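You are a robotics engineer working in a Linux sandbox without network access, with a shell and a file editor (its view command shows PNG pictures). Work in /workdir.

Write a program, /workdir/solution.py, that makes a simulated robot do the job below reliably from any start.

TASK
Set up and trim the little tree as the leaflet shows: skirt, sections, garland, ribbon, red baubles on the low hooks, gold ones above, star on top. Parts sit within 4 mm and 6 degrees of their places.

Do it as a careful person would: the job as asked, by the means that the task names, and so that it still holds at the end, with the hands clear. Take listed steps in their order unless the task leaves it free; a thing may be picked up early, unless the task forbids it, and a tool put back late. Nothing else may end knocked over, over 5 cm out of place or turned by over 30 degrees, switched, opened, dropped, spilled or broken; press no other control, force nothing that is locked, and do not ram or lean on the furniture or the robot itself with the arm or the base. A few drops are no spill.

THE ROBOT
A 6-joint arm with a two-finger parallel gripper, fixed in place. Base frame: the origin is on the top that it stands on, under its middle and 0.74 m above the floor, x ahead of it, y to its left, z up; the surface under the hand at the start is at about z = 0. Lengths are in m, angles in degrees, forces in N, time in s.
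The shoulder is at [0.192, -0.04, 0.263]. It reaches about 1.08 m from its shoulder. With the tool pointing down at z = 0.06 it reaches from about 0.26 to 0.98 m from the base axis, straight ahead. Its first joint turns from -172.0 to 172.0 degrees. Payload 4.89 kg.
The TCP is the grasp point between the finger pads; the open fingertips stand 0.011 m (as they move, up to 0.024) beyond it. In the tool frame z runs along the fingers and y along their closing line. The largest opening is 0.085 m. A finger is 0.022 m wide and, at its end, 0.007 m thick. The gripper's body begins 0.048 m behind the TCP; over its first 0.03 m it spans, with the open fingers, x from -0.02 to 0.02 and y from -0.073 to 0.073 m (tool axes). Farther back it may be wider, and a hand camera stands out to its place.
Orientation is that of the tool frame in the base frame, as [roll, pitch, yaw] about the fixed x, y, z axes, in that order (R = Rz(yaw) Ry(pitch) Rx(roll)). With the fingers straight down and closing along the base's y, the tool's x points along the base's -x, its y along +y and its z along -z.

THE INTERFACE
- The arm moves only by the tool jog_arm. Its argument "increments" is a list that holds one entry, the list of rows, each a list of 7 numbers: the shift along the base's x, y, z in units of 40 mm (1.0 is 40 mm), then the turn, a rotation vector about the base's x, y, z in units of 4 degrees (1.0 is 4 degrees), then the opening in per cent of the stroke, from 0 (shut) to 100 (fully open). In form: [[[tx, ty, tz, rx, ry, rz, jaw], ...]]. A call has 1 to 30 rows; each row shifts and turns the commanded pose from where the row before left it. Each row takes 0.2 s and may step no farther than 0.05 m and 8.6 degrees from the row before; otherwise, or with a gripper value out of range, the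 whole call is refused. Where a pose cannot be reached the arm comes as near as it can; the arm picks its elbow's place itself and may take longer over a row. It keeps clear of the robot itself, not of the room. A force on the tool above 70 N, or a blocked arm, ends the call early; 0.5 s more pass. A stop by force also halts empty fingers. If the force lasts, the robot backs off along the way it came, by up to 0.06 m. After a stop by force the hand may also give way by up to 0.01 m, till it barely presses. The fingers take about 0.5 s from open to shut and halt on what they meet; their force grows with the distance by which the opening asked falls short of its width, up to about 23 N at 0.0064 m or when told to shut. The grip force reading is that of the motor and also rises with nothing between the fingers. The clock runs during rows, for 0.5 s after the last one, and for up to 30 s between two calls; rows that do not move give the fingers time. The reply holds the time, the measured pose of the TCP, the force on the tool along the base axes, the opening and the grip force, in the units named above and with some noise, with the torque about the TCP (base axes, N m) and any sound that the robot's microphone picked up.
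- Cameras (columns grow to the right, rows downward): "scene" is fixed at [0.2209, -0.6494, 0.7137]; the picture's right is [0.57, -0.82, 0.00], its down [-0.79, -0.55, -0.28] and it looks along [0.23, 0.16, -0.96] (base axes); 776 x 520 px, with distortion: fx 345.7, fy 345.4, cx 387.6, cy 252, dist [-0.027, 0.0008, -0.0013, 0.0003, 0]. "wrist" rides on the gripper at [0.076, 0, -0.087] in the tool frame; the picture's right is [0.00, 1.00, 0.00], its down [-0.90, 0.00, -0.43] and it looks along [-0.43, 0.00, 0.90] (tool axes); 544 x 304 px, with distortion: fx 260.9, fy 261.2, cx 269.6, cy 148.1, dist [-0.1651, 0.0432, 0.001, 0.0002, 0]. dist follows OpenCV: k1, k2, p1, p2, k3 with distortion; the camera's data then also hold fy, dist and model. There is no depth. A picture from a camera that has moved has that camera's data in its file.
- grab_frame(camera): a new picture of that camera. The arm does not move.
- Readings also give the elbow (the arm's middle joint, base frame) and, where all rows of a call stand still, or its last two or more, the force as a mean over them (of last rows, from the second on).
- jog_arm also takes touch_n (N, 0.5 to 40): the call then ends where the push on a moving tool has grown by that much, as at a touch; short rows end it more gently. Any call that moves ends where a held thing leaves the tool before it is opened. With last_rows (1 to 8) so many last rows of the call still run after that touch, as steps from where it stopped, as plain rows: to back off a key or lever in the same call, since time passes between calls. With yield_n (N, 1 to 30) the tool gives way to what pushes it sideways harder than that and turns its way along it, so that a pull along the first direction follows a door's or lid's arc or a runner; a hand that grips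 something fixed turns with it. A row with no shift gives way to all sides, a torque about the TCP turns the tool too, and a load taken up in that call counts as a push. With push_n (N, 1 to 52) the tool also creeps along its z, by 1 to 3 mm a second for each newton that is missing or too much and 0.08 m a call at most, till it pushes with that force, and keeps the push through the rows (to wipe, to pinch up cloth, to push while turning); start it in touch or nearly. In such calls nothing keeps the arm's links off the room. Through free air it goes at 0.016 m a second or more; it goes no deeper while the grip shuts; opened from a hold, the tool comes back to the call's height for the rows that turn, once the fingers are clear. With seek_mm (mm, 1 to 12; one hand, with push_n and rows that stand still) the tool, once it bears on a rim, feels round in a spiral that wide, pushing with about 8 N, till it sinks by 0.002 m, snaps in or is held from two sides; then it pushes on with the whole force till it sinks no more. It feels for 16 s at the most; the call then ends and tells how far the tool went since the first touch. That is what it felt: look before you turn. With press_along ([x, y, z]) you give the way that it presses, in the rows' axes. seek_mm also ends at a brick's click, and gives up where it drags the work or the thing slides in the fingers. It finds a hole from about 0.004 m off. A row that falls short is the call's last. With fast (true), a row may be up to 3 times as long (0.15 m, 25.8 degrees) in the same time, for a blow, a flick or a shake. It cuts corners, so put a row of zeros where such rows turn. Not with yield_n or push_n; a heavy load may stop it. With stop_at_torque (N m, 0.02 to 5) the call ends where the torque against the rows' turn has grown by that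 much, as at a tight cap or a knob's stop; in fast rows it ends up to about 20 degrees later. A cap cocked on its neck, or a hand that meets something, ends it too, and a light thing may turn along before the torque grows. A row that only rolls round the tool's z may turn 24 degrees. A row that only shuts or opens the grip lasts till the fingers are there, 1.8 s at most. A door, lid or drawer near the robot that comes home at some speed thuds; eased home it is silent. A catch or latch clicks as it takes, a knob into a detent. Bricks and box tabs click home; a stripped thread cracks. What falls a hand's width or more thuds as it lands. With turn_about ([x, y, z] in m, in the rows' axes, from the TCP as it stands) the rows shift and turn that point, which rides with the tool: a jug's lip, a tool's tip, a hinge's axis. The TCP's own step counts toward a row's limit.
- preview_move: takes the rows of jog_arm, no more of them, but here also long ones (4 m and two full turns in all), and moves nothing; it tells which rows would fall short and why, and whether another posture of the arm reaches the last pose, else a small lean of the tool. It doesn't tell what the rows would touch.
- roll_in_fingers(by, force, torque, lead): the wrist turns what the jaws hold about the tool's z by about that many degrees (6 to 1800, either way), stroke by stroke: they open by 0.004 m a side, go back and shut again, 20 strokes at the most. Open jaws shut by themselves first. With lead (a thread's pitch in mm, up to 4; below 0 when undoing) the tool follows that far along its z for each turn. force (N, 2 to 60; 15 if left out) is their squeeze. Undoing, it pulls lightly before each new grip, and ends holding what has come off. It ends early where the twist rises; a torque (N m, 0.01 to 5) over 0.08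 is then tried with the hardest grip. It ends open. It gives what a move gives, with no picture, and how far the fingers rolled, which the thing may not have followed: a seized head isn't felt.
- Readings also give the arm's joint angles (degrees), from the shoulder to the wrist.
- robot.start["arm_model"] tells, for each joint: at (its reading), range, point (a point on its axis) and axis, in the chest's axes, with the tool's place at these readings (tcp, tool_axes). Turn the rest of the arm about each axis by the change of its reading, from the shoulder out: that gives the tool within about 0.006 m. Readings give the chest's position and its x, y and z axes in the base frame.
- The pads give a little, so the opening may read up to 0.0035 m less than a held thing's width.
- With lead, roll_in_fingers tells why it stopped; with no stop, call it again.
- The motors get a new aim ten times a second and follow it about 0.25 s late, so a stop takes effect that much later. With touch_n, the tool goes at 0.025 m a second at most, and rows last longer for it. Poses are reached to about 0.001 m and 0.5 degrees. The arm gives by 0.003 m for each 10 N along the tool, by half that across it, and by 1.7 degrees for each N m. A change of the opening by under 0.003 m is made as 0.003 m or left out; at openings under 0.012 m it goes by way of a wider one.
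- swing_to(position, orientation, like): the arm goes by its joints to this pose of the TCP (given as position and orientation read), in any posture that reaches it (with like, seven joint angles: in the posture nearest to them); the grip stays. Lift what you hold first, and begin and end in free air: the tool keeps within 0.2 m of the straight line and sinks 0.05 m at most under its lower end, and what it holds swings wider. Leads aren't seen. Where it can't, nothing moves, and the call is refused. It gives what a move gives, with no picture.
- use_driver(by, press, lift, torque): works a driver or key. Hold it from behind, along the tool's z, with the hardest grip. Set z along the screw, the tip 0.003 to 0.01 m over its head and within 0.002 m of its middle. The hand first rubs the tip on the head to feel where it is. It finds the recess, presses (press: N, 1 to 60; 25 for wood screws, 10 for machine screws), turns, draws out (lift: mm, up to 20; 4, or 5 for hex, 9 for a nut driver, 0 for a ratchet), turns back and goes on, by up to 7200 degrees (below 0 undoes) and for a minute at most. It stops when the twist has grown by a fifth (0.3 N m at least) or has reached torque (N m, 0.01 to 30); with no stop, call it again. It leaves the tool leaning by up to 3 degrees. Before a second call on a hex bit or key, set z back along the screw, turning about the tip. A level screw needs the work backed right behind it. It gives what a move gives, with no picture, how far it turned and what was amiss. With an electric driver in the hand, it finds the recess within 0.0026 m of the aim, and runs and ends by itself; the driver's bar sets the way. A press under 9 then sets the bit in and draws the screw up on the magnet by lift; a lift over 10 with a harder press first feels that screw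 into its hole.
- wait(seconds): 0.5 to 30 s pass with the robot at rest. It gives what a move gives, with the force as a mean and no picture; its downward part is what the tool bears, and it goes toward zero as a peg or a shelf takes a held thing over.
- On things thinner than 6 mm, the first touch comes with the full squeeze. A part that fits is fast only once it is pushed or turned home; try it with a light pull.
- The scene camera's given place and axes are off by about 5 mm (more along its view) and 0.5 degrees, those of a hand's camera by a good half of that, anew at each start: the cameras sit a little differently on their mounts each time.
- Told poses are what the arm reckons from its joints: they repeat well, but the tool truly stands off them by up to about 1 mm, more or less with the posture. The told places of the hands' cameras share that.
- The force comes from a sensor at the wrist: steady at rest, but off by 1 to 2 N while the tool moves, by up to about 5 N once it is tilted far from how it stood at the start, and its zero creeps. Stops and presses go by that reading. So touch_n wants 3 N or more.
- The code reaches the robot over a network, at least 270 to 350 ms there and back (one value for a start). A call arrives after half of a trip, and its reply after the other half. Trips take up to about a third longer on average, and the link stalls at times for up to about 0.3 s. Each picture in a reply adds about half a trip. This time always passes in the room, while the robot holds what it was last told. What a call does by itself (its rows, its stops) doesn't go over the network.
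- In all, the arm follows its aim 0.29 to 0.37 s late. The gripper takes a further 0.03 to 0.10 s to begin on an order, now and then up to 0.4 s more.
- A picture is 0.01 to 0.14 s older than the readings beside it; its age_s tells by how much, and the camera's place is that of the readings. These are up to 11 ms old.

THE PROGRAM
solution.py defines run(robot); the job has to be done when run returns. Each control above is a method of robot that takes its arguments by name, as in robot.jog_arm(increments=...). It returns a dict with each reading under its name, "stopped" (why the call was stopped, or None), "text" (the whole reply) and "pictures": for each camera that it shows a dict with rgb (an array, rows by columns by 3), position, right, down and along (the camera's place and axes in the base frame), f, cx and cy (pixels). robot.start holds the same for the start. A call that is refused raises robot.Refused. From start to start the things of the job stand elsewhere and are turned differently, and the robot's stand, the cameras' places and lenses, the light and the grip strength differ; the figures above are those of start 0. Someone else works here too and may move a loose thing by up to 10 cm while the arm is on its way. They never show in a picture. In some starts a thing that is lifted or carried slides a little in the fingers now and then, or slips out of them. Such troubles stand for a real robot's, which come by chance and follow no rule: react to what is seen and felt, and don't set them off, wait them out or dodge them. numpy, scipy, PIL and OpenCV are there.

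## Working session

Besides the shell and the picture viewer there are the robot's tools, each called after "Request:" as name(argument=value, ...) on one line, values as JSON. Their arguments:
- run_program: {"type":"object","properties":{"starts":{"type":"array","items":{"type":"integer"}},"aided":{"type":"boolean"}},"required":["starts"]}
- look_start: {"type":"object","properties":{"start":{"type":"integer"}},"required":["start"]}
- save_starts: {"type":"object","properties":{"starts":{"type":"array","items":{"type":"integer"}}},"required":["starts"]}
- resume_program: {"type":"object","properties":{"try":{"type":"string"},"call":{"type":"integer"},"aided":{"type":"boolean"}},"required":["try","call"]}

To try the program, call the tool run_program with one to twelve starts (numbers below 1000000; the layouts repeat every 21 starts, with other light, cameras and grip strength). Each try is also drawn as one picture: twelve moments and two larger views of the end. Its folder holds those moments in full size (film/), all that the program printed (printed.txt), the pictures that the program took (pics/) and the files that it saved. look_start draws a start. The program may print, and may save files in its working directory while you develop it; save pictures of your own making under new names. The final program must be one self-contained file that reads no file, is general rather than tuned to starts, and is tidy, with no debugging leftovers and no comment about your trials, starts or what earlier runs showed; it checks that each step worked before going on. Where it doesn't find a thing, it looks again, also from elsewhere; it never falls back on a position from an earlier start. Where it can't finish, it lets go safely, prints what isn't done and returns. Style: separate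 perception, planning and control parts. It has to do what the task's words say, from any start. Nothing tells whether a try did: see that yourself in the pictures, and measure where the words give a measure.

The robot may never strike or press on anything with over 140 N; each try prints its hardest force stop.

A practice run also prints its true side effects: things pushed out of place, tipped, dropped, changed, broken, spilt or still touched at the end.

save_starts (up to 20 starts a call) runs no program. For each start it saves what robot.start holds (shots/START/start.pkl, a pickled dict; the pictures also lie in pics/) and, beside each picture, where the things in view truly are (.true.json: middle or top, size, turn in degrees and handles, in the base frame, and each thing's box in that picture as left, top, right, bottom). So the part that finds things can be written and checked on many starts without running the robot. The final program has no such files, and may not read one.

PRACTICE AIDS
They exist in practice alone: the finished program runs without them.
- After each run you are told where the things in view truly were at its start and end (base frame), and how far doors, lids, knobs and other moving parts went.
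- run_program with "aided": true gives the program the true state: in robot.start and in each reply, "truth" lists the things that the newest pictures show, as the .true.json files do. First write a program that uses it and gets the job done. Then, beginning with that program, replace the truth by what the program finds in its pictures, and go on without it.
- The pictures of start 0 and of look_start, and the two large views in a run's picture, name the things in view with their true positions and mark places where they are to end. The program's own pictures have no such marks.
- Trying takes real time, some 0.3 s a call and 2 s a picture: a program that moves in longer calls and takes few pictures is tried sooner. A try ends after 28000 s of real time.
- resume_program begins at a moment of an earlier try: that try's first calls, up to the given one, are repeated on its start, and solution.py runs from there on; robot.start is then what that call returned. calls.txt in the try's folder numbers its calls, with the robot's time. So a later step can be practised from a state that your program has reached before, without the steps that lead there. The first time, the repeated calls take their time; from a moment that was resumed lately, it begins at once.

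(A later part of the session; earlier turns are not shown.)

```bash
cd /workdir; cat src/28_scene.py; cat src/30_plan.py
```

```text
LEAST_SHARE = {"stand": 0.45, "skirt": 0.4, "large": 0.15, "middle": 0.15, "small": 0.16, "garland": 0.35,
               "ribbon": 0.2, "tray": 0.25, "red": 0.25, "gold": 0.25, "star": 0.1, "tree": 0.26, "tipped": 0.34,
               "loop": 0.25, "fallen ball": 0.58, "fallen star": 0.33, "distant ball": 0.48, "distant star": 0.2,
               "seated": 0.32, "seated star": 0.15}
LEAST_HITS = {"tipped": 28, "loop": 9, "fallen ball": 30, "distant ball": 14}
SEAT_LIMIT = 0.0035        # a part that lies further off its seat is not in its place
EVERYWHERE = np.append(WORK_LOW + WORK_HIGH, 0) / 2, np.linalg.norm(WORK_HIGH - WORK_LOW) / 2      # centre and radius


def convincing(fix, what):
    return fix is not None and fix.hits > LEAST_HITS.get(what, 4) and fix.share > LEAST_SHARE[what]


def calibrate(sightings):
    """Fits the camera's seat on its mount to round parts, each given with views from several sides.

    Moves the parts to where they were measured, and returns the least share of any view of the first one.
    """
    pairs = [(view, k, part) for k, (part, views) in enumerate(sightings) for view in views]

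    def frames(x):
        shifts = x[6:].reshape(-1, 2) @ np.eye(2, 3)
        return [part.frame.shifted(shift) for (part, _), shift in zip(sightings, shifts)]

    doubt = np.append(doubts(3, 3, 3, 0.5, 0.5, 0.5), [0.004] * 2 * len(sightings))
    x, counts = adjust([(view, outline_of(part.kind)) for view, _, part in pairs],
                       lambda x: [(view.told @ nudge(x[:6])).inverse() @ frames(x)[k] for view, k, _ in pairs], doubt, 6)
    pairs[0][0].camera.mount = nudge(x[:6])
    for (part, _), frame in zip(sightings, frames(x)):
        part.frame = frame
    return min(hits / max(sought, 1) for hits, sought in counts[:len(sightings[0][1])])


class Scene:
    """Where the things of the job are, as far as the pictures have shown."""

    def __init__(self):
        self.parts = {kind: Part(kind + " section" * (kind in SECTIONS), kind)
                      for kind in ("skirt", "stand") + SECTIONS + RINGS}
        for k, pocket in enumerate(POCKETS):
            kind = BAUBLES[k // 4]
            self.parts[f"{kind} {k % 4 + 1}"] = Part(f"{kind} bauble {k % 4 + 1}", kind, seat=Frame(pocket))
        self.parts["star"] = Part("star", "star", seat=Frame(TRAY_STAR))
        self.tray = self.leaflet = None
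        self.places = []       # where parts have stood, and so there is table top

    def of_kind(self, *kinds):
        return [part for part in self.parts.values() if part.kind in kinds]

    def others(self, part):
        return [other for other in self.parts.values() if other is not part and other.frame is not None]

    @property
    def in_pockets(self):
        return [part for part in self.of_kind(*BAUBLES) if part.seat is not None]

    def hung_on(self, section):
        return [part for part in self.of_kind(*BAUBLES) if part.hook is not None and TIER[part.kind] == section.kind]

    def seat_of(self, part):
        """A part in its place on the tree, turned as it is now."""
        return upright(self.parts["stand"].frame.p * [1, 1, 0] + part.shape.seat * UP, part.frame.yaw)

    def is_seated(self, part):
        return np.linalg.norm(part.frame.p - self.seat_of(part).p) < SEAT_LIMIT

    def let_fall(self, part, point):
        """Takes a part to have fallen from this point on to whatever is below."""
        body = part_spheres(part.kind)
        height = np.max(Relief(self.others(part), self.tray)(point + body[:, :3]) + body[:, 3] - body[:, 2])
        part.frame, part.astray = upright([*point[:2], np.clip(height, 0, max(point[2], 0))]), True

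    def accept(self, part, fix, what=None):
        """Takes a fix for the place of a part if it is convincing, and tells whether it was."""
        if convincing(fix, what or part.kind):
            part.frame, part.astray = fix.frame, False
            return True
        return False

    def vacant(self, part, points):
        """Those points of the table on which no other thing keeps a part from standing."""
        for other in self.others(part):
            if other.frame.p[2] < 0.05 and other.kind != "stand":
                least = 0.8 * other.shape.radius + 0.5 * part.shape.radius
                points = points[np.linalg.norm((points - other.frame.p)[:, :2], axis=1) > least]
        return points

    def spot_level(self, part, views, centre, radius):
        """Seeks a round part that stands on the table. Tells whether it was found."""
        points = self.vacant(part, table_grid(centre * [1, 1, 0], radius, 0.006))
        unmoved = part.frame and close_in(views, part.kind, part.frame, False)
        return self.accept(part, best_of(filter(None, [unmoved, find_level(views, part.kind, points)])))

    def spot_kit(self, views):
        """Seeks the loose parts, which stand on the table, and the tray. Tells whether all of them are known now."""
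        for part in self.parts.values():
            if not part.fitted and part.kind not in TRINKETS:
                self.spot_level(part, views, *(EVERYWHERE if part.frame is None else (part.frame.p, 0.03)))
        self.spot_tray(views, *EVERYWHERE)
        return all(part.frame is not None for part in self.parts.values())

    def masked(self, part, views):
        """These views without what might be taken for this part: the other baubles and the sections on the tree."""
        alike = [other for other in self.others(part) if other.kind in BAUBLES or (other.fitted and other.kind in SECTIONS)]
        return [view.without(alike) for view in views]

    def find_fallen(self, part, views, centre, radius, ruled_out=()):
        """The best match for a part that may lie in any way, also on other things. Of a bauble only the ball is sought."""
        points = table_grid(centre * [1, 1, 0], radius, 0.004 if part.kind in TRINKETS else 0.006)
        for place in ruled_out:
            points = points[np.linalg.norm((points - place)[:, :2], axis=1) > 0.025]
        relief = Relief(self.others(part), self.tray)
        if part.kind in TRINKETS:
            points[:, 2] = Relief([other for other in self.others(part) if other.frame.p[2] < 0.003], self.tray)(points)
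            return find_star(views, points, relief) if part.kind == "star" else find_ball(views, part.kind, points, relief)
        if part.kind == "small" and convincing(tipped := find_tipped(views, self.vacant(part, points)), "tipped"):
            return tipped
        level = find_level(views, part.kind, self.vacant(part, points))
        fixes = [find_propped(views, part.kind, points, relief)] if radius < 0.3 else []
        if level:
            fixes += [replace(level, hits=1.2 * level.hits), close_in(views, part.kind, level.frame, True)]
        if level and part.kind == "ribbon":
            fixes.append(close_in(views, part.kind, level.frame @ RIBBON_INVERTED, False))
        if part.kind == "ribbon":
            fixes.append(find_on_edge(views, self.vacant(part, points)))
        return best_of(filter(None, fixes))

    def spot_fallen(self, part, views):
        """Seeks a part that may lie in any way, in close views. If it lies off their middle, it stays astray."""
        before, views = part.middle, self.masked(part, views)
        what = {"red": "fallen ball", "gold": "fallen ball", "star": "fallen star"}.get(part.kind)
        if not self.accept(part, self.find_fallen(part, views, before, 0.13), what):
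            return False
        aside = np.linalg.norm(part.middle - before) > 0.02
        part.astray = aside or part.kind in BAUBLES
        return aside or not part.astray or self.accept(part, find_loop(views, part.middle), "loop")

    def spot_seated(self, part, views):
        """Seeks a part on its own peg. Tells whether it is there."""
        fix = find_seated(views, part.kind, self.seat_of(part))
        return self.accept(part, fix, "seated star" if part.kind == "star" else "seated")

    def glimpse(self, part, views, centre, radius, ruled_out):
        """Seeks a lost part, or the tray that it is in, from afar. Tells whether something like it was seen."""
        if part.seat is not None:
            return self.spot_tray(views, centre, radius)
        what = {"red": "distant ball", "gold": "distant ball", "star": "distant star"}.get(part.kind)
        seen = self.accept(part, self.find_fallen(part, self.masked(part, views), centre, radius, ruled_out), what)
        part.astray = True
        return seen

    def spot_tray(self, views, centre, radius):
        """Seeks the tray, which tells where the parts in it are. Tells whether it was found."""
        outline = tray_outline(self.in_pockets)
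        fix = self.tray and measure(views, outline, self.tray, doubts(3, 3, 0, 0, 0, 2))
        if not convincing(fix, "tray"):
            fix = find_tray(views, outline, centre * [1, 1, 0], radius)
        if convincing(fix, "tray"):
            self.tray = fix.frame
            for part in self.parts.values():
                if part.seat is not None:
                    part.frame = self.tray @ part.seat
        return convincing(fix, "tray")

    def spot_tree(self, views):
        """Seeks the tree by its foot. If it has clearly been moved, notes it and tells so."""
        foot, what = (self.parts["skirt"], "tree") if self.parts["skirt"].fitted else (self.parts["stand"], "stand")
        near = close_in(views, foot.kind, foot.frame, False)
        far = find_level(views, foot.kind, table_grid(foot.frame.p, 0.13, 0.006))
        fix = far if far and far.hits > 1.5 * near.hits else near
        shift = (fix.frame.p - foot.frame.p) * [1, 1, 0]
        if not convincing(fix, what) or np.linalg.norm(shift) < 0.004:
            return False
        for part in self.parts.values():
            if part.fitted:
                part.frame = part.frame.shifted(shift)
        return True

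    def refine(self, part, views):
        """Measures a resting part where it is taken to be. Tells whether it is there."""
        if part.tipped:
            return self.accept(part, measure_tipped(views, part.frame))
        pivot, turning = Frame(part.middle, part.frame.R), 2 * bool(part.shape.period)
        if part.kind in BAUBLES:
            doubt = doubts(1, 1, 0.7, 3, 3, 4) if part.astray else doubts(1, 1, 0.7, 0.7, 0.7, 1.5)
        elif part.seat is not None:
            doubt = doubts(0.7, 0.7, 0, 0, 0, 2)
        elif part.frame.on_table:
            doubt = doubts(2, 2, 0, 0, 0, turning)
        else:
            doubt = doubts(1.5, 1.5, 1.5, 2, 2, turning)
        return self.accept(part, measure(views, outline_of(part.kind), part.frame, doubt, pivot))

    def confirm(self, part, *views):
        """Measures a part that should be in its place on the tree. Tells whether it is there."""
        if part.kind in BAUBLES:
            return self.accept(part, measure_hanging(*views, part.kind, part.frame))
        if part.kind == "small":
            return self.spot_seated(part, views)
        if part.shape.hook:
            return self.accept(part, measure_section(views, trimmed_outline(part, self.hung_on(part)), part.frame))
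        doubt = doubts(4, 4, 1, 2, 2, 0) if part.kind in RINGS else doubts(1.5, 1.5, 1, 0, 0, 3 * bool(part.shape.period))
        fix = measure(views, outline_of(part.kind), part.frame, doubt)
        if part.kind == "star":
            fix = replace(fix, frame=measure_crown(*views, part.frame).frame)
        return self.accept(part, fix)


# ======================================================================================
# Planning
# ======================================================================================

FROM_ABOVE = -20.0         # the hand's lean at which the camera looks straight down
APPROACH = 0.045           # how far the hand goes straight before a grip


def solve_arm(p, R):
    """Joint angles and link points for many hand poses; NaN where a pose is out of reach."""
    z = R[:, :, 2]
    wrist = p - TOOL_LENGTH * z
    w = wrist - SHOULDER
    with np.errstate(invalid="ignore"):
        q1 = np.arctan2(w[:, 1], w[:, 0]) - np.arcsin(WRIST_OFFSET / np.hypot(w[:, 0], w[:, 1]))
        out, side = heading(np.degrees(q1)), heading(np.degrees(q1) + 90)
        q5 = np.arccos(np.sum(z * side, 1))
        slope = np.arctan2(np.sum(z * out, 1), z[:, 2]) % (2 * np.pi) - np.pi / 2
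        link = np.sin(slope)[:, None] * out + np.cos(slope)[:, None] * UP
        reach, rise = np.sum((w - WRIST_LINK * link) * out, 1), (w - WRIST_LINK * link)[:, 2]
        q3 = np.arccos((reach ** 2 + rise ** 2 - UPPER_ARM ** 2 - FOREARM ** 2) / (2 * UPPER_ARM * FOREARM))
    q2 = np.arctan2(reach, rise) - np.arctan2(FOREARM * np.sin(q3), UPPER_ARM + FOREARM * np.cos(q3))
    q6 = np.arctan2(np.sum(np.cross(-link, R[:, :, 0]) * z, 1), np.sum(-link * R[:, :, 0], 1))
    angles = np.degrees(np.stack([q1, q2, q3, q2 + q3 - slope + np.pi / 2, q5, q6], 1))
    elbow = SHOULDER + UPPER_ARM * (np.sin(q2)[:, None] * out + np.cos(q2)[:, None] * UP)
    return angles, (wrist, link, side, elbow)


def arm_spheres(wrist, link, side, elbow):
    """Spheres (poses, spheres, 4) round the wrist links, and round the forearm and upper arm."""
    def chain(a, b, r0, r1, n):
        t = np.linspace(0, 1, n)[None, :, None]
        return np.concatenate([a[:, None] * (1 - t) + b[:, None] * t,
                               np.broadcast_to(r0 + (r1 - r0) * t, (len(a), n, 1))], 2)
    knee = wrist - WRIST_LINK * link
    near = [chain(wrist, knee - 0.02 * link, 0.044, 0.044, 4), chain(knee, knee - 0.15 * side, 0.044, 0.044, 5)]
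    far = [chain(knee - 0.127 * side, elbow, 0.042, 0.052, 11),
           chain(elbow + 0.14 * side, SHOULDER + 0.14 * side, 0.074, 0.078, 9)]
    return np.concatenate(near, 1), np.concatenate(far, 1)


def mast_room(p, wrist, link, side, elbow):
    """How much further the arm keeps from the mast on its stand than the robot demands."""
    knee = wrist - WRIST_LINK * link
    end = knee - 0.127 * side
    guards = [(p, 0.16), (elbow + 0.035 * side, 0.111)] + [(knee - along * side, 0.076) for along in (0.0, 0.075, 0.15)]
    guards += [(end + share * (elbow - end), keep) for share, keep in ((1 / 6, 0.105), (1 / 2, 0.076), (5 / 6, 0.091))]
    return np.min([np.linalg.norm(point[:, :2] - MAST, axis=1) - keep for point, keep in guards], 0)


def hand_spheres(gap):
    """Spheres in the tool frame that cover the fingers, the gripper's body and the camera."""
    g, tip = gap / 2, fingertip(gap)
    fingers, body = [], []
    for s in (-1, 1):
        for x in (-1, 1):
            fingers += [(0.0078 * x, s * (g + 0.0035), tip - 0.003 - 0.009 * k, 0.0036) for k in range(4)]
            fingers += [(0.004 * x, s * (g + 0.008), tip - back, 0.0047) for back in (0.012, 0.022, 0.032)]
            fingers += [(0.011 * x, s * (g + 0.008), tip - 0.046, 0.0085),
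                        (0.005 * x, s * (g + 0.024), tip - 0.048, 0.008)]
        joint, driver = np.array([g + 0.024, tip - 0.048]), np.array([0.061, -0.072 - 0.25 * g])
        for t, x, radius in ((0.2, -0.005, 0.009), (0.2, 0.005, 0.009), (0.4, 0, 0.012), (0.7, 0, 0.012), (1.0, 0, 0.012)):
            y, z = joint + t * (driver - joint)
            body.append((x, s * y, z, radius))
        body += [(0, s * 0.018, -0.07, 0.022), (0, s * 0.018, -0.09, 0.025),
                 (-0.042, s * 0.008, -0.094, 0.016), (-0.042, s * 0.008, -0.11, 0.016)]
    body += [(0, 0, -z, 0.04) for z in np.arange(0.13, 0.28, 0.028)]
    body += [(0.082, 0, -0.099, 0.021), (0.055, 0, -0.115, 0.014)]
    return np.array(fingers + body)


def load_spheres(kind, held):
    """Spheres in the tool frame that cover a part in the hand."""
    return placed_spheres(part_spheres(kind), *stacked([held]))[0]


class Obstacles:
    """Distances, up to FAR, from spheres to the table, the robot's stand, the leaflet, the tray and the parts."""
    FAR = 0.05

    def __init__(self, parts, tray=None, leaflet=None, ground=0.0):
        self.ground = ground
        self.boxes = [PLATE]
        if tray is not None:
            self.boxes.append((tray.raised(TRAY_HALF[2]), TRAY_HALF))
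        if leaflet is not None:
            sheet = leaflet @ Frame(np.zeros(3), turn([0, -LEAFLET_LEAN, 0])) @ upright([-0.02, 0, LEAFLET_HEIGHT / 2])
            self.boxes.append((sheet, np.array([0.025, LEAFLET_WIDTH / 2 + 0.015, LEAFLET_HEIGHT / 2 + 0.003])))
        self.parts = [part for part in parts if part.frame is not None]

    def clearance(self, spheres):
        """Least distance for each pose, given spheres as (poses, spheres, 4)."""
        rooms = [np.minimum((spheres[..., 2] - spheres[..., 3]).min(1), self.FAR)]
        rooms += [box_clearance(*box, spheres) for box in self.boxes] + [part_clearance(part, spheres) for part in self.parts]
        return np.minimum.reduce(rooms)


def box_clearance(frame, half, spheres):
    """Least distance from a box for each pose, given spheres as (poses, spheres, 4)."""
    d = np.abs((spheres[..., :3].reshape(-1, 3) - frame.p) @ frame.R) - half
    outside = np.maximum(d, 0)
    distances = np.sqrt(np.einsum("ij,ij->i", outside, outside)) + np.minimum(d.max(1), 0)
    return (distances.reshape(spheres.shape[:2]) - spheres[..., 3]).min(1)


def part_clearance(part, spheres):
    """Least distance from one part for each pose, given spheres as (poses, spheres, 4)."""
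    strokes, extras = np.array(part.shape.outline), np.array(part_extras(part.kind)).reshape(-1, 4)
    size = max(np.hypot(strokes[:, 0:4:2], strokes[:, 1:4:2]).max(), np.linalg.norm(extras[:, :3], axis=1).max(initial=0))
    offsets = spheres[..., :3] - part.frame.p
    near = np.einsum("nki,nki->nk", offsets, offsets) < (size + spheres[..., 3] + Obstacles.FAR) ** 2
    local = offsets[near] @ part.frame.R
    r, z = np.hypot(local[:, 0], local[:, 1]), local[:, 2]
    best = (pair_distances(local, extras[:, :3]) - extras[:, 3]).min(1, initial=1.0)
    for r0, z0, r1, z1, thick in strokes:
        dr, dz = r1 - r0, z1 - z0
        t = np.clip(((r - r0) * dr + (z - z0) * dz) / (dr * dr + dz * dz + 1e-12), 0, 1)
        best = np.minimum(best, np.hypot(r - r0 - t * dr, z - z0 - t * dz) - thick)
    distances = np.full(near.shape, Obstacles.FAR)
    distances[near] = best - spheres[..., 3][near]
    return distances.min(1)


def pair_distances(a, b):
    squares = np.sum(a * a, -1)[..., :, None] + np.sum(b * b, -1)[..., None, :] - 2 * a @ np.swapaxes(b, -1, -2)
    return np.sqrt(np.maximum(squares, 0))


def placed_spheres(spheres, p, R):
    centres = spheres[:, :3] @ np.swapaxes(R, 1, 2) + p[:, None]
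    return np.concatenate([centres, np.broadcast_to(spheres[:, 3:], (len(p), len(spheres), 1))], 2)


def sphere_clearance(a, b):
    return (pair_distances(a[..., :3], b[..., :3]) - a[..., 3:] - b[..., None, :, 3]).min((1, 2))


def body_room(hand, near, far):
    """How much further hand and arm keep from the rest of the robot than it demands."""
    return np.minimum.reduce([sphere_clearance(hand, far) - 0.01, sphere_clearance(hand, COLUMN) - 0.012,
                              sphere_clearance(near, COLUMN) - 0.024, box_clearance(*PLATE, hand) - 0.002,
                              box_clearance(*PLATE, np.concatenate([near, far[:, :4]], 1)) - 0.025])


def clearances(poses, gap, obstacles, load=None):
    """For each hand pose the least distance of robot and load from everything; -1 if out of reach.

    Coming close to the robot's own limits, for which it reckons with open fingers, counts as a small distance.
    """
    p, R = stacked(poses)
    angles, links = solve_arm(p, R)
    slack = np.minimum(0.003 * np.minimum(angles - JOINT_LOW, JOINT_HIGH - angles).min(1), mast_room(p, *links))
    good, result = slack > 0, np.full(len(poses), -1.0)
    if not good.any():
        return result
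    near, far = arm_spheres(*(link[good] for link in links))
    loads = [] if load is None else [load]
    hand, open_hand = (placed_spheres(np.vstack([hand_spheres(g), *loads]), p[good], R[good]) for g in (gap, STROKE))
    slack = np.minimum(slack[good], body_room(open_hand, near, far))
    room = np.minimum.reduce([obstacles.clearance(hand), (hand[..., 2] - hand[..., 3]).min(1) - obstacles.ground,
                              obstacles.clearance(np.concatenate([near, far], 1)) - 0.01, 2 * slack - 0.003])
    result[good] = np.where(slack > -0.004, room, -1)
    return result


def straight(a, b, step=0.01, angle=3.0):
    """Poses along the straight way from a (left out) to b."""
    spin_by = Rotation.from_matrix(b.R @ a.R.T).as_rotvec(degrees=True)
    n = int(np.ceil(max(np.linalg.norm(b.p - a.p) / step, np.linalg.norm(spin_by) / angle, 1)))
    t = np.arange(1, n + 1)[:, None] / n
    return [Frame(p, R @ a.R) for p, R in zip(a.p + t * (b.p - a.p), turn(t * spin_by))]


def polar(pose):
    """A hand pose as radius, azimuth, height, yaw from the azimuth, lean and roll."""
    yaw, lean, roll = hand_angles(pose)
    wrist = pose.p - TOOL_LENGTH * pose.R[:, 2] - SHOULDER
    forbidden = bearing(wrist) - np.degrees(np.arcsin(min(1, WRIST_OFFSET / np.hypot(*wrist[:2]))))
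    azimuth = bearing(pose.p - SHOULDER)
    return np.array([np.hypot(*(pose.p - SHOULDER)[:2]), azimuth, pose.p[2],
                     (yaw - forbidden) % 360 + forbidden - azimuth, lean, roll])


def polar_poses(nodes):
    radius, azimuth, z, yaw, lean, roll = np.array(nodes).T
    points = SHOULDER * [1, 1, 0] + radius[:, None] * heading(azimuth) + z[:, None] * UP
    return [Frame(p, R) for p, R in zip(points, hand_turns(azimuth + yaw, lean, roll))]


def polar_way(nodes):
    steps = []
    for a, b in zip(nodes, nodes[1:]):
        d = np.abs(b - a)
        length = np.linalg.norm([d[0], np.radians(d[1]) * max(a[0], b[0]), d[2]])
        n = int(np.ceil(max(length / 0.012, (d[1] + d[3]) / 6, d[4] / 5, d[5] / 5)))
        steps += [a + (b - a) * k / n for k in range(1, n + 1)]
    return polar_poses(steps or nodes)


def candidate_ways(start, goal):
    """Nodes of ways from start to goal, the shortest first. They rise, swing wide, straighten the hand or sidestep."""
    a, b = polar(start), polar(goal)
    heights = [0.0] + [z for z in np.arange(0.08, 0.56, 0.04) if z > min(a[2], b[2])]
    rng = np.random.default_rng(0)

    def nodes(first, last, height, radius, straighten):
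        way = np.array([a, first, first, first, last, last, last, b])
        way[2:6, 2] = np.maximum(way[2:6, 2], height)
        if radius:
            way[3:5, 0] = radius
        if straighten:
            way[3:5, 4:] = 0.0
        return way

    def sidestep(pose):
        if rng.random() < 0.5:
            return polar(pose.backed(rng.choice([0.0, 0.0, 0.03, 0.06, 0.1])))
        node = polar(pose.shifted(rng.uniform(0.02, 0.09) * heading(rng.uniform(0, 360)) + rng.uniform(0, 0.02) * UP))
        if rng.random() < 0.5:
            node[2:5] += rng.uniform(0, 0.06), rng.uniform(-25, 25), -rng.uniform(0, 0.6) * node[4]
        return node

    def length(way):
        steps = np.diff(way, axis=0)
        metres = [1, np.radians(a[0] + b[0]) / 2, 1]
        return np.linalg.norm(steps[:, :3] * metres, axis=1).sum() + 0.001 * np.abs(steps[:, 4]).sum()

    ways = [nodes(a, b, *style) for style in product(heights, (0, 0.55), (False, True))]
    ways += [nodes(sidestep(start), sidestep(goal), rng.choice(heights), rng.choice([0, 0, 0, 0.35, 0.42, 0.55, 0.7]), k % 3 == 0)
             for k in range(400)]
    return sorted(ways, key=length)


def way_out(pose, room_of):
    """Nodes of a way on which the hand works itself out of a narrow place, step by step upwards and towards more room."""
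    nodes, rng = [polar(pose)], np.random.default_rng(0)
    for _ in range(12):
        steps = nodes[-1] + rng.uniform(-1, 1, (150, 6)) * [0.012, 1.5, 0.012, 6, 5, 3]
        nodes.append(steps[np.argmax(room_of(polar_poses(steps)) + 0.1 * steps[:, 2] - 1e-4 * np.abs(steps[:, 4:]).sum(1))])
    return nodes


def all_candidates(start, goal, room_of):
    """Nodes of the plain ways, and then of those that begin and end by working out of narrow places."""
    yield from candidate_ways(start, goal)
    first, last = way_out(start, room_of), way_out(goal, room_of)[::-1]
    for nodes in candidate_ways(*polar_poses([first[-1], last[0]])):
        yield np.vstack([first, nodes, last])


def clear_ways(start, goal, gap, obstacles, load=None):
    """Clear ways for the hand that go over or round things where they must: the roomy ones first, by length."""
    room_of = partial(clearances, gap=gap, obstacles=obstacles, load=load)
    ends = room_of([start, goal])
    if ends[1] <= -1:
        return

    def lack(way):
        """The share of the wanted room that the way lacks. Close to its ends it may be as near to things as they are."""
        points = np.array([pose.p for pose in way])
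        needed, wanted = (np.minimum(*[max(room, -0.01) - 0.002 + gain * np.linalg.norm(points - end.p, axis=1)
                                       for room, end in zip(ends, (start, goal))]).clip(max=most)
                          for gain, most in ((0.12, 0.0), (0.25, 0.025)))
        room = room_of(way)
        return np.inf if np.any(room < needed) else np.max((wanted - room) / np.maximum(wanted, 0.004))

    narrow, least = [], np.inf
    for nodes in all_candidates(start, goal, room_of):
        way = polar_way(nodes)[:-1] + [goal]
        angles, _ = solve_arm(*stacked([start] + way))
        if not np.all(np.abs(np.diff(angles, axis=0)) < 25) or lack(way[::4]) >= least:
            continue
        short = lack(way)
        if short <= 0:
            yield way
        elif short < least:
            narrow, least = [way] + narrow, short
    yield from narrow


def withdrawing_ways(pose, gap, obstacles, load):
    """Short ways out of a narrow place, the best first: up or back, or else to a side."""
    outwards = [pose.raised(0.04), pose.backed(0.04), pose.backed(0.03).raised(0.02)]
    ways = [straight(pose, end, 0.005) for end in outwards + [pose.shifted(0.03 * direction) for direction in all_round(30)[:16]]]
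    merits = [np.minimum(clearances(way, gap, obstacles, load), 0.01).mean() + 0.004 * (k < len(outwards))
              for k, way in enumerate(ways)]
    return [ways[k] for k in np.argsort(merits)[::-1]]


def viewing_poses(target, distance, yaw, lean, obstacles, loose_yaw=None):
    """Clear hand poses from which the camera sees the target above the fingers, the best first.

    They look as nearly as they can like a hand at yaw and lean. With loose_yaw only the line of sight
    counts, and the hand rather stays near that yaw.
    """
    sight = CAMERA_AT + distance * turn([0, 6, 0]) @ CAMERA_LOOKS
    poses = [hand_pose(target, yaw + a, b) for a in np.arange(-180, 180, 15) for b in lean % 10 + np.arange(-60, 51, 10)]
    poses = [pose.shifted(-pose.R @ sight) for pose in poses]
    line_of_sight, wanted = unit(sight - CAMERA_AT), hand_pose(target, yaw, lean)

    def cost(pose):
        askew = np.degrees(np.linalg.norm((pose.R - wanted.R) @ line_of_sight))
        return askew + (0.5 * abs(wrap(pose.yaw - yaw)) if loose_yaw is None else 0.04 * abs(wrap(pose.yaw - loose_yaw)))

    rooms = np.minimum(clearances(poses, 0.0, obstacles), clearances(poses, STROKE, obstacles))
    return sorted((pose for pose, room in zip(poses, rooms) if room > 0.022), key=cost)


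def slanting_poses(target, distance, yaw, obstacles, blinds):
    """Clear hand poses that look down aslant at a target, the best first: near this yaw, and with no blinds in the way."""
    poses = [pose for further in (0.0, 0.05) for pose in viewing_poses(target, distance + further, yaw, FROM_ABOVE, obstacles)]
    if not poses:
        return []
    lines = np.array([pose(CAMERA_AT) - target for pose in poses])
    rays = target + unit(lines)[:, None] * np.arange(0.03, 0.2, 0.01)[:, None]
    hidden = blinds.clearance(np.concatenate([rays, np.zeros_like(rays[..., :1])], -1)) < 0.012
    costs = 100 * hidden + np.abs(np.degrees(np.arccos(unit(lines)[:, 2])) - 40) + 600 * np.linalg.norm(lines, axis=1)
    costs += [0.05 * abs(wrap(pose.yaw - yaw)) + 0.3 * abs(hand_angles(pose)[1]) for pose in poses]
    return [poses[k] for k in np.argsort(costs)]


def checking_views(part, axis):
    """Target, distance, yaw and lean of the views in which a part on the tree can be checked."""
    if part.kind in BAUBLES:
        outward = bearing(part.frame.p - axis)
        return [(part.frame(0.05 * UP), 0.22, outward, 30)] + [(part.middle, 0.2, outward + side, 25) for side in (25, -25)]
    if part.kind == "star":
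        return [(part.middle, 0.18, part.frame.yaw + side, lean) for side, lean in ((0, 10), (180, 10), (90, 30), (270, 30))]
    if part.kind == "small":
        return [(part.frame(0.03 * UP), 0.3, yaw, 30) for yaw in (180, 90, 0, -90)]
    return [(part.frame.p, 0.2 + 1.1 * part.shape.radius, 90 * k, FROM_ABOVE + 12 * k) for k in range(4)]


def effort(a, b):
    """Roughly how far the hand has to go between two poses, in metres."""
    d = polar(b) - polar(a)
    return float(np.linalg.norm(b.p - a.p) + 0.002 * (abs(d[1] + d[3]) + abs(d[4]) + abs(d[5])))
```

```bash
cd /workdir; cat dev/ed.py; cat runs/067_start2/printed.txt | cut -c1-300; grep -n "garland" runs/067_start2/log.txt | cut -c1-170 | head -90; ls runs/067_start2 runs/067_start2/pics | head -120 | tr '\n' ' '
```

```text
def sub(p,a,b):
    p='/workdir/src/'+[f for f in __import__('os').listdir('/workdir/src') if f.startswith(p)][0]
    s=open(p).read(); assert s.count(a)==1,(p,a,s.count(a)); open(p,'w').write(s.replace(a,b))
Trouble: the skirt was dropped by the test.
Trouble: the large section was dropped by the test.
Trouble: the garland slipped out of the fingers.
Trouble: the garland slipped out of the fingers.
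Trouble: there is no way to grip the garland.
Trouble: there is no way to grip the garland.
Trouble: there is no way to grip the garland.
Trouble: there is no way to grip the garland.
Giving up: the same step keeps failing.
Not in place: middle section, small section, garland, ribbon, red bauble 1, red bauble 2, red bauble 3, red bauble 4, gold bauble 1, gold bauble 2, gold bauble 3, gold bauble 4, star.
10:     fix garland OK 0.75/218 [ 0.1985 -0.665   0.    ] yaw 0.0 tilt 0.0 err -7 -0 0 y0 tilt 0/0 
35:     fix garland OK 0.90/216 [ 0.203  -0.6644  0.    ] yaw -0.0 tilt 0.0 err -2 1 0 y-0 tilt 0/0 
96:== garland t 311.2 cpu 85
97:  # p038_garland_locate_sight t 325.6 hand [ 0.192 -0.622  0.17 ] [-75. -20.   0.]
98:     fix garland OK 0.74/81 [ 0.2041 -0.6637 -0.    ] yaw -0.0 tilt 0.0 err -1 1 -0 y0 tilt 0/0 
99:   grip garland [150.  -0.   0.] world [150.  -0.   0.]
100:  # p039_garland_take_close_on t 340.3 hand [ 0.172 -0.719  0.07 ] [150.  -0.  -0.]
101:     fix garland OK 0.51/77 [ 0.2041 -0.6641 -0.    ] yaw -0.0 tilt 0.0 err -1 1 -0 y-0 tilt 0/0 
105:  # p040_garland_take_gauge t 350.5 hand [ 0.172 -0.719  0.047] [150.   0.  -0.]
106:     fix garland OK 0.48/62 [ 0.2035 -0.6639  0.0194] yaw 0.4 tilt 0.4 err -1 1 -1 y-0 tilt 0/0 change [-0.2 -0.2 -1.6] [-0.4 -0.2  0.2]
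109:PRINT Trouble: the garland slipped out of the fingers.
111:  # p041_garland_build_check_tree t 364.7 hand [ 0.506 -0.523  0.21 ] [ 0. 25.  0.]
112:  # p042_garland_build_check_tree t 373.6 hand [ 0.214 -0.523  0.212] [-180.   25.    0.]
114:== garland t 373.6 cpu 90
115:  # p043_garland_locate_sight t 377.4 hand [ 0.22  -0.62   0.268] [-180.   20.    0.]
116:  # p044_garland_locate_sight t 381.5 hand [ 0.258 -0.685  0.268] [-120.   20.    0.]
117:  # p045_garland_locate_sight t 387.2 hand [ 0.258 -0.557  0.268] [120.  20.  -0.]
118:     fix garland OK 0.80/282 [ 0.288  -0.6427  0.0465] yaw -13.0 tilt 45.9 err -2 1 -1 y-0 tilt 46/46 
119:  # p046_garland_locate_sight t 391.7 hand [ 0.248 -0.58   0.207] [120.  20.  -0.]
120:  # p047_garland_locate_sight t 395.9 hand [ 0.211 -0.645  0.208] [180.  20.   0.]
121:  # p048_garland_locate_sight t 402.8 hand [ 0.357 -0.626  0.207] [15. 20. -0.]
122:     fix garland OK 0.72/267 [ 0.2881 -0.6427  0.0468] yaw -12.9 tilt 45.8 err -2 1 -1 y-0 tilt 46/46 
123:   grip garland [-105.   -0.    0.] world [-98.  37.  29.]
124:  # p049_garland_take_close_on t 416.6 hand [ 0.302 -0.702  0.122] [-98.  37.  30.]
125:     fix garland OK 0.49/77 [ 0.288  -0.6428  0.0473] yaw -12.8 tilt 45.5 err -2 1 -0 y-0 tilt 46/46 
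129:  # p050_garland_take_gauge t 427.1 hand [ 0.327 -0.681  0.11 ] [-98.  36.  29.]
130:     fix garland OK 0.50/62 [ 0.2878 -0.6436  0.0668] yaw -12.1 tilt 44.9 err -2 0 0 y-0 tilt 45/45 change [-0.4 -0.4  0.4] [0.1 0.4 0.3]
133:PRINT Trouble: the garland slipped out of the fingers.
135:  # p051_garland_build_check_tree t 444.6 hand [ 0.506 -0.523  0.21 ] [ 0. 25.  0.]
136:   !! MOVED p051_garland_build_check_tree large tree section [-1.  0.  0.  3.] 0
137:  # p052_garland_build_check_tree t 452.2 hand [ 0.213 -0.522  0.211] [-180.   25.    0.]
139:== garland t 452.2 cpu 98
140:  # p053_garland_locate_sight t 456.1 hand [ 0.218 -0.627  0.265] [-180.   20.   -0.]
141:  # p054_garland_locate_sight t 460.4 hand [ 0.254 -0.562  0.265] [120.  20.   0.]
142:  # p055_garland_locate_sight t 466.2 hand [ 0.255 -0.691  0.265] [-120.   20.    0.]
143:     fix garland OK 0.62/282 [ 0.3224 -0.6091  0.056 ] yaw -0.0 tilt 58.4 err -1 1 -1 y0 tilt 58/59 
144:  # p056_garland_locate_sight t 470.0 hand [ 0.26  -0.72   0.181] [-121.   40.   -0.]
145:  # p057_garland_locate_sight t 474.0 hand [ 0.251 -0.632  0.216] [-165.   20.    0.]
146:  # p058_garland_locate_sight t 484.5 hand [ 0.359 -0.678  0.216] [-60.  20.  -0.]
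147:     fix garland OK 0.62/240 [ 0.3222 -0.6099  0.0566] yaw -0.6 tilt 59.6 err -1 -0 -1 y0 tilt 60/59 
148:   grip garland None
149:PRINT Trouble: there is no way to grip the garland.
151:  # p059_garland_build_check_tree t 492.9 hand [ 0.506 -0.523  0.21 ] [-0. 25.  0.]
152:  # p060_garland_build_check_tree t 500.7 hand [ 0.213 -0.523  0.211] [180.  25.  -0.]
154:== garland t 500.7 cpu 101
155:  # p061_garland_locate_sight t 505.4 hand [ 0.234 -0.702  0.181] [-135.   40.   -0.]
156:  # p062_garland_locate_sight t 509.3 hand [ 0.248 -0.614  0.217] [-180.   20.    0.]
157:  # p063_garland_locate_sight t 513.5 hand [ 0.285 -0.55   0.216] [120.  20.  -0.]
158:     fix garland OK 0.56/259 [ 0.3225 -0.6094  0.0566] yaw -0.2 tilt 58.8 err -1 0 -1 y-0 tilt 59/59 
159:   grip garland None
160:PRINT Trouble: there is no way to grip the garland.
162:  # p064_garland_build_check_tree t 523.5 hand [ 0.505 -0.522  0.21 ] [-0. 25. -0.]
163:  # p065_garland_build_check_tree t 531.2 hand [ 0.213 -0.523  0.211] [-180.   25.    0.]
165:== garland t 531.2 cpu 104
166:  # p066_garland_locate_sight t 536.2 hand [ 0.236 -0.702  0.181] [-135.   40.    0.]
167:  # p067_garland_locate_sight t 540.0 hand [ 0.248 -0.614  0.217] [-180.   20.   -0.]
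168:  # p068_garland_locate_sight t 544.3 hand [ 0.285 -0.549  0.216] [120.  20.  -0.]
169:     fix garland OK 0.59/259 [ 0.3219 -0.6094  0.0571] yaw -0.3 tilt 58.9 err -2 0 -0 y-0 tilt 59/59 
170:   grip garland None
171:PRINT Trouble: there is no way to grip the garland.
173:  # p069_garland_build_check_tree t 554.1 hand [ 0.507 -0.523  0.21 ] [-0. 25.  0.]
174:  # p070_garland_build_check_tree t 561.6 hand [ 0.213 -0.523  0.211] [-180.   25.    0.]
176:== garland t 561.6 cpu 106
177:  # p071_garland_locate_sight t 566.4 hand [ 0.234 -0.7    0.182] [-135.   40.   -0.]
178:  # p072_garland_locate_sight t 570.3 hand [ 0.247 -0.614  0.217] [-180.   20.    1.]
179:  # p073_garland_locate_sight t 574.4 hand [ 0.285 -0.549  0.216] [120.  20.  -0.]
180:     fix garland OK 0.56/259 [ 0.3226 -0.6093  0.0566] yaw -0.3 tilt 58.8 err -1 0 -1 y-0 tilt 59/59 
181:   grip garland None
182:PRINT Trouble: there is no way to grip the garland.
187:PRINT Not in place: middle section, small section, garland, ribbon, red bauble 1, red bauble 2, red bauble 3, red bauble 4, gold bauble 1, gold bauble 2, gold bauble 
runs/067_start2: calls.txt film film.png log.txt p001_stand_survey_overview.pkl p002_stand_survey_overview.pkl p003_stand_survey_overview.pkl p004_stand_fit_survey.pkl p005_stand_fit_survey.pkl p006_stand_fit_survey.pkl p007_stand_fit_survey.pkl p008_stand_fit_survey.pkl p009_stand_fit_survey.pkl p010_stand_locate_sight.pkl p011_stand_locate_sight.pkl p012_stand_fit_survey.pkl p013_stand_fit_survey.pkl p014_stand_fit_survey.pkl p015_stand_fit_survey.pkl p016_skirt_locate_sight.pkl p017_skirt_take_close_on.pkl p018_skirt_take_gauge.pkl p019_skirt_bring_gauge.pkl p020_skirt_build_check_tree.pkl p021_skirt_build_check_tree.pkl p022_skirt_locate_on_its_peg.pkl p023_skirt_locate_on_its_peg.pkl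 p024_skirt_locate_on_its_peg.pkl p025_skirt_locate_on_its_peg.pkl p026_skirt_stack_check_place.pkl p027_large_locate_sight.pkl p028_large_take_close_on.pkl p029_large_take_gauge.pkl p030_large_bring_gauge.pkl p031_large_build_check_tree.pkl p032_large_build_check_tree.pkl p033_large_locate_on_its_peg.pkl p034_large_locate_on_its_peg.pkl p035_large_locate_on_its_peg.pkl p036_large_locate_on_its_peg.pkl p037_large_stack_check_place.pkl p038_garland_locate_sight.pkl p039_garland_take_close_on.pkl p040_garland_take_gauge.pkl p041_garland_build_check_tree.pkl p042_garland_build_check_tree.pkl p043_garland_locate_sight.pkl p044_garland_locate_sight.pkl p045_garland_locate_sight.pkl p046_garland_locate_sight.pkl p047_garland_locate_sight.pkl p048_garland_locate_sight.pkl p049_garland_take_close_on.pkl p050_garland_take_gauge.pkl p051_garland_build_check_tree.pkl p052_garland_build_check_tree.pkl p053_garland_locate_sight.pkl p054_garland_locate_sight.pkl p055_garland_locate_sight.pkl p056_garland_locate_sight.pkl p057_garland_locate_sight.pkl p058_garland_locate_sight.pkl p059_garland_build_check_tree.pkl p060_garland_build_check_tree.pkl p061_garland_locate_sight.pkl p062_garland_locate_sight.pkl p063_garland_locate_sight.pkl p064_garland_build_check_tree.pkl p065_garland_build_check_tree.pkl p066_garland_locate_sight.pkl p067_garland_locate_sight.pkl p068_garland_locate_sight.pkl p069_garland_build_check_tree.pkl p070_garland_build_check_tree.pkl p071_garland_locate_sight.pkl p072_garland_locate_sight.pkl p073_garland_locate_sight.pkl p074_final_run_stand_back.pkl pics printed.txt solution.py  runs/067_start2/pics: 000_scene.json 000_scene.png 000_wrist.json 000_wrist.png 005_wrist.json 005_wrist.png 008_wrist.json 008_wrist.png 012_wrist.json 012_wrist.png 017_wrist.json 017_wrist.png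 020_wrist.json 020_wrist.png 024_wrist.json 024_wrist.png 028_wrist.json 028_wrist.png 032_wrist.json 032_wrist.png 037_wrist.json 037_wrist.png 040_wrist.json 040_wrist.png 044_wrist.json 044_wrist.png 049_wrist.json 049_wrist.png 053_wrist.json 053_wrist.png 057_wrist.json 057_wrist.png 060_wrist.json 060_wrist.png 064_wrist.json 064_wrist.png 
```

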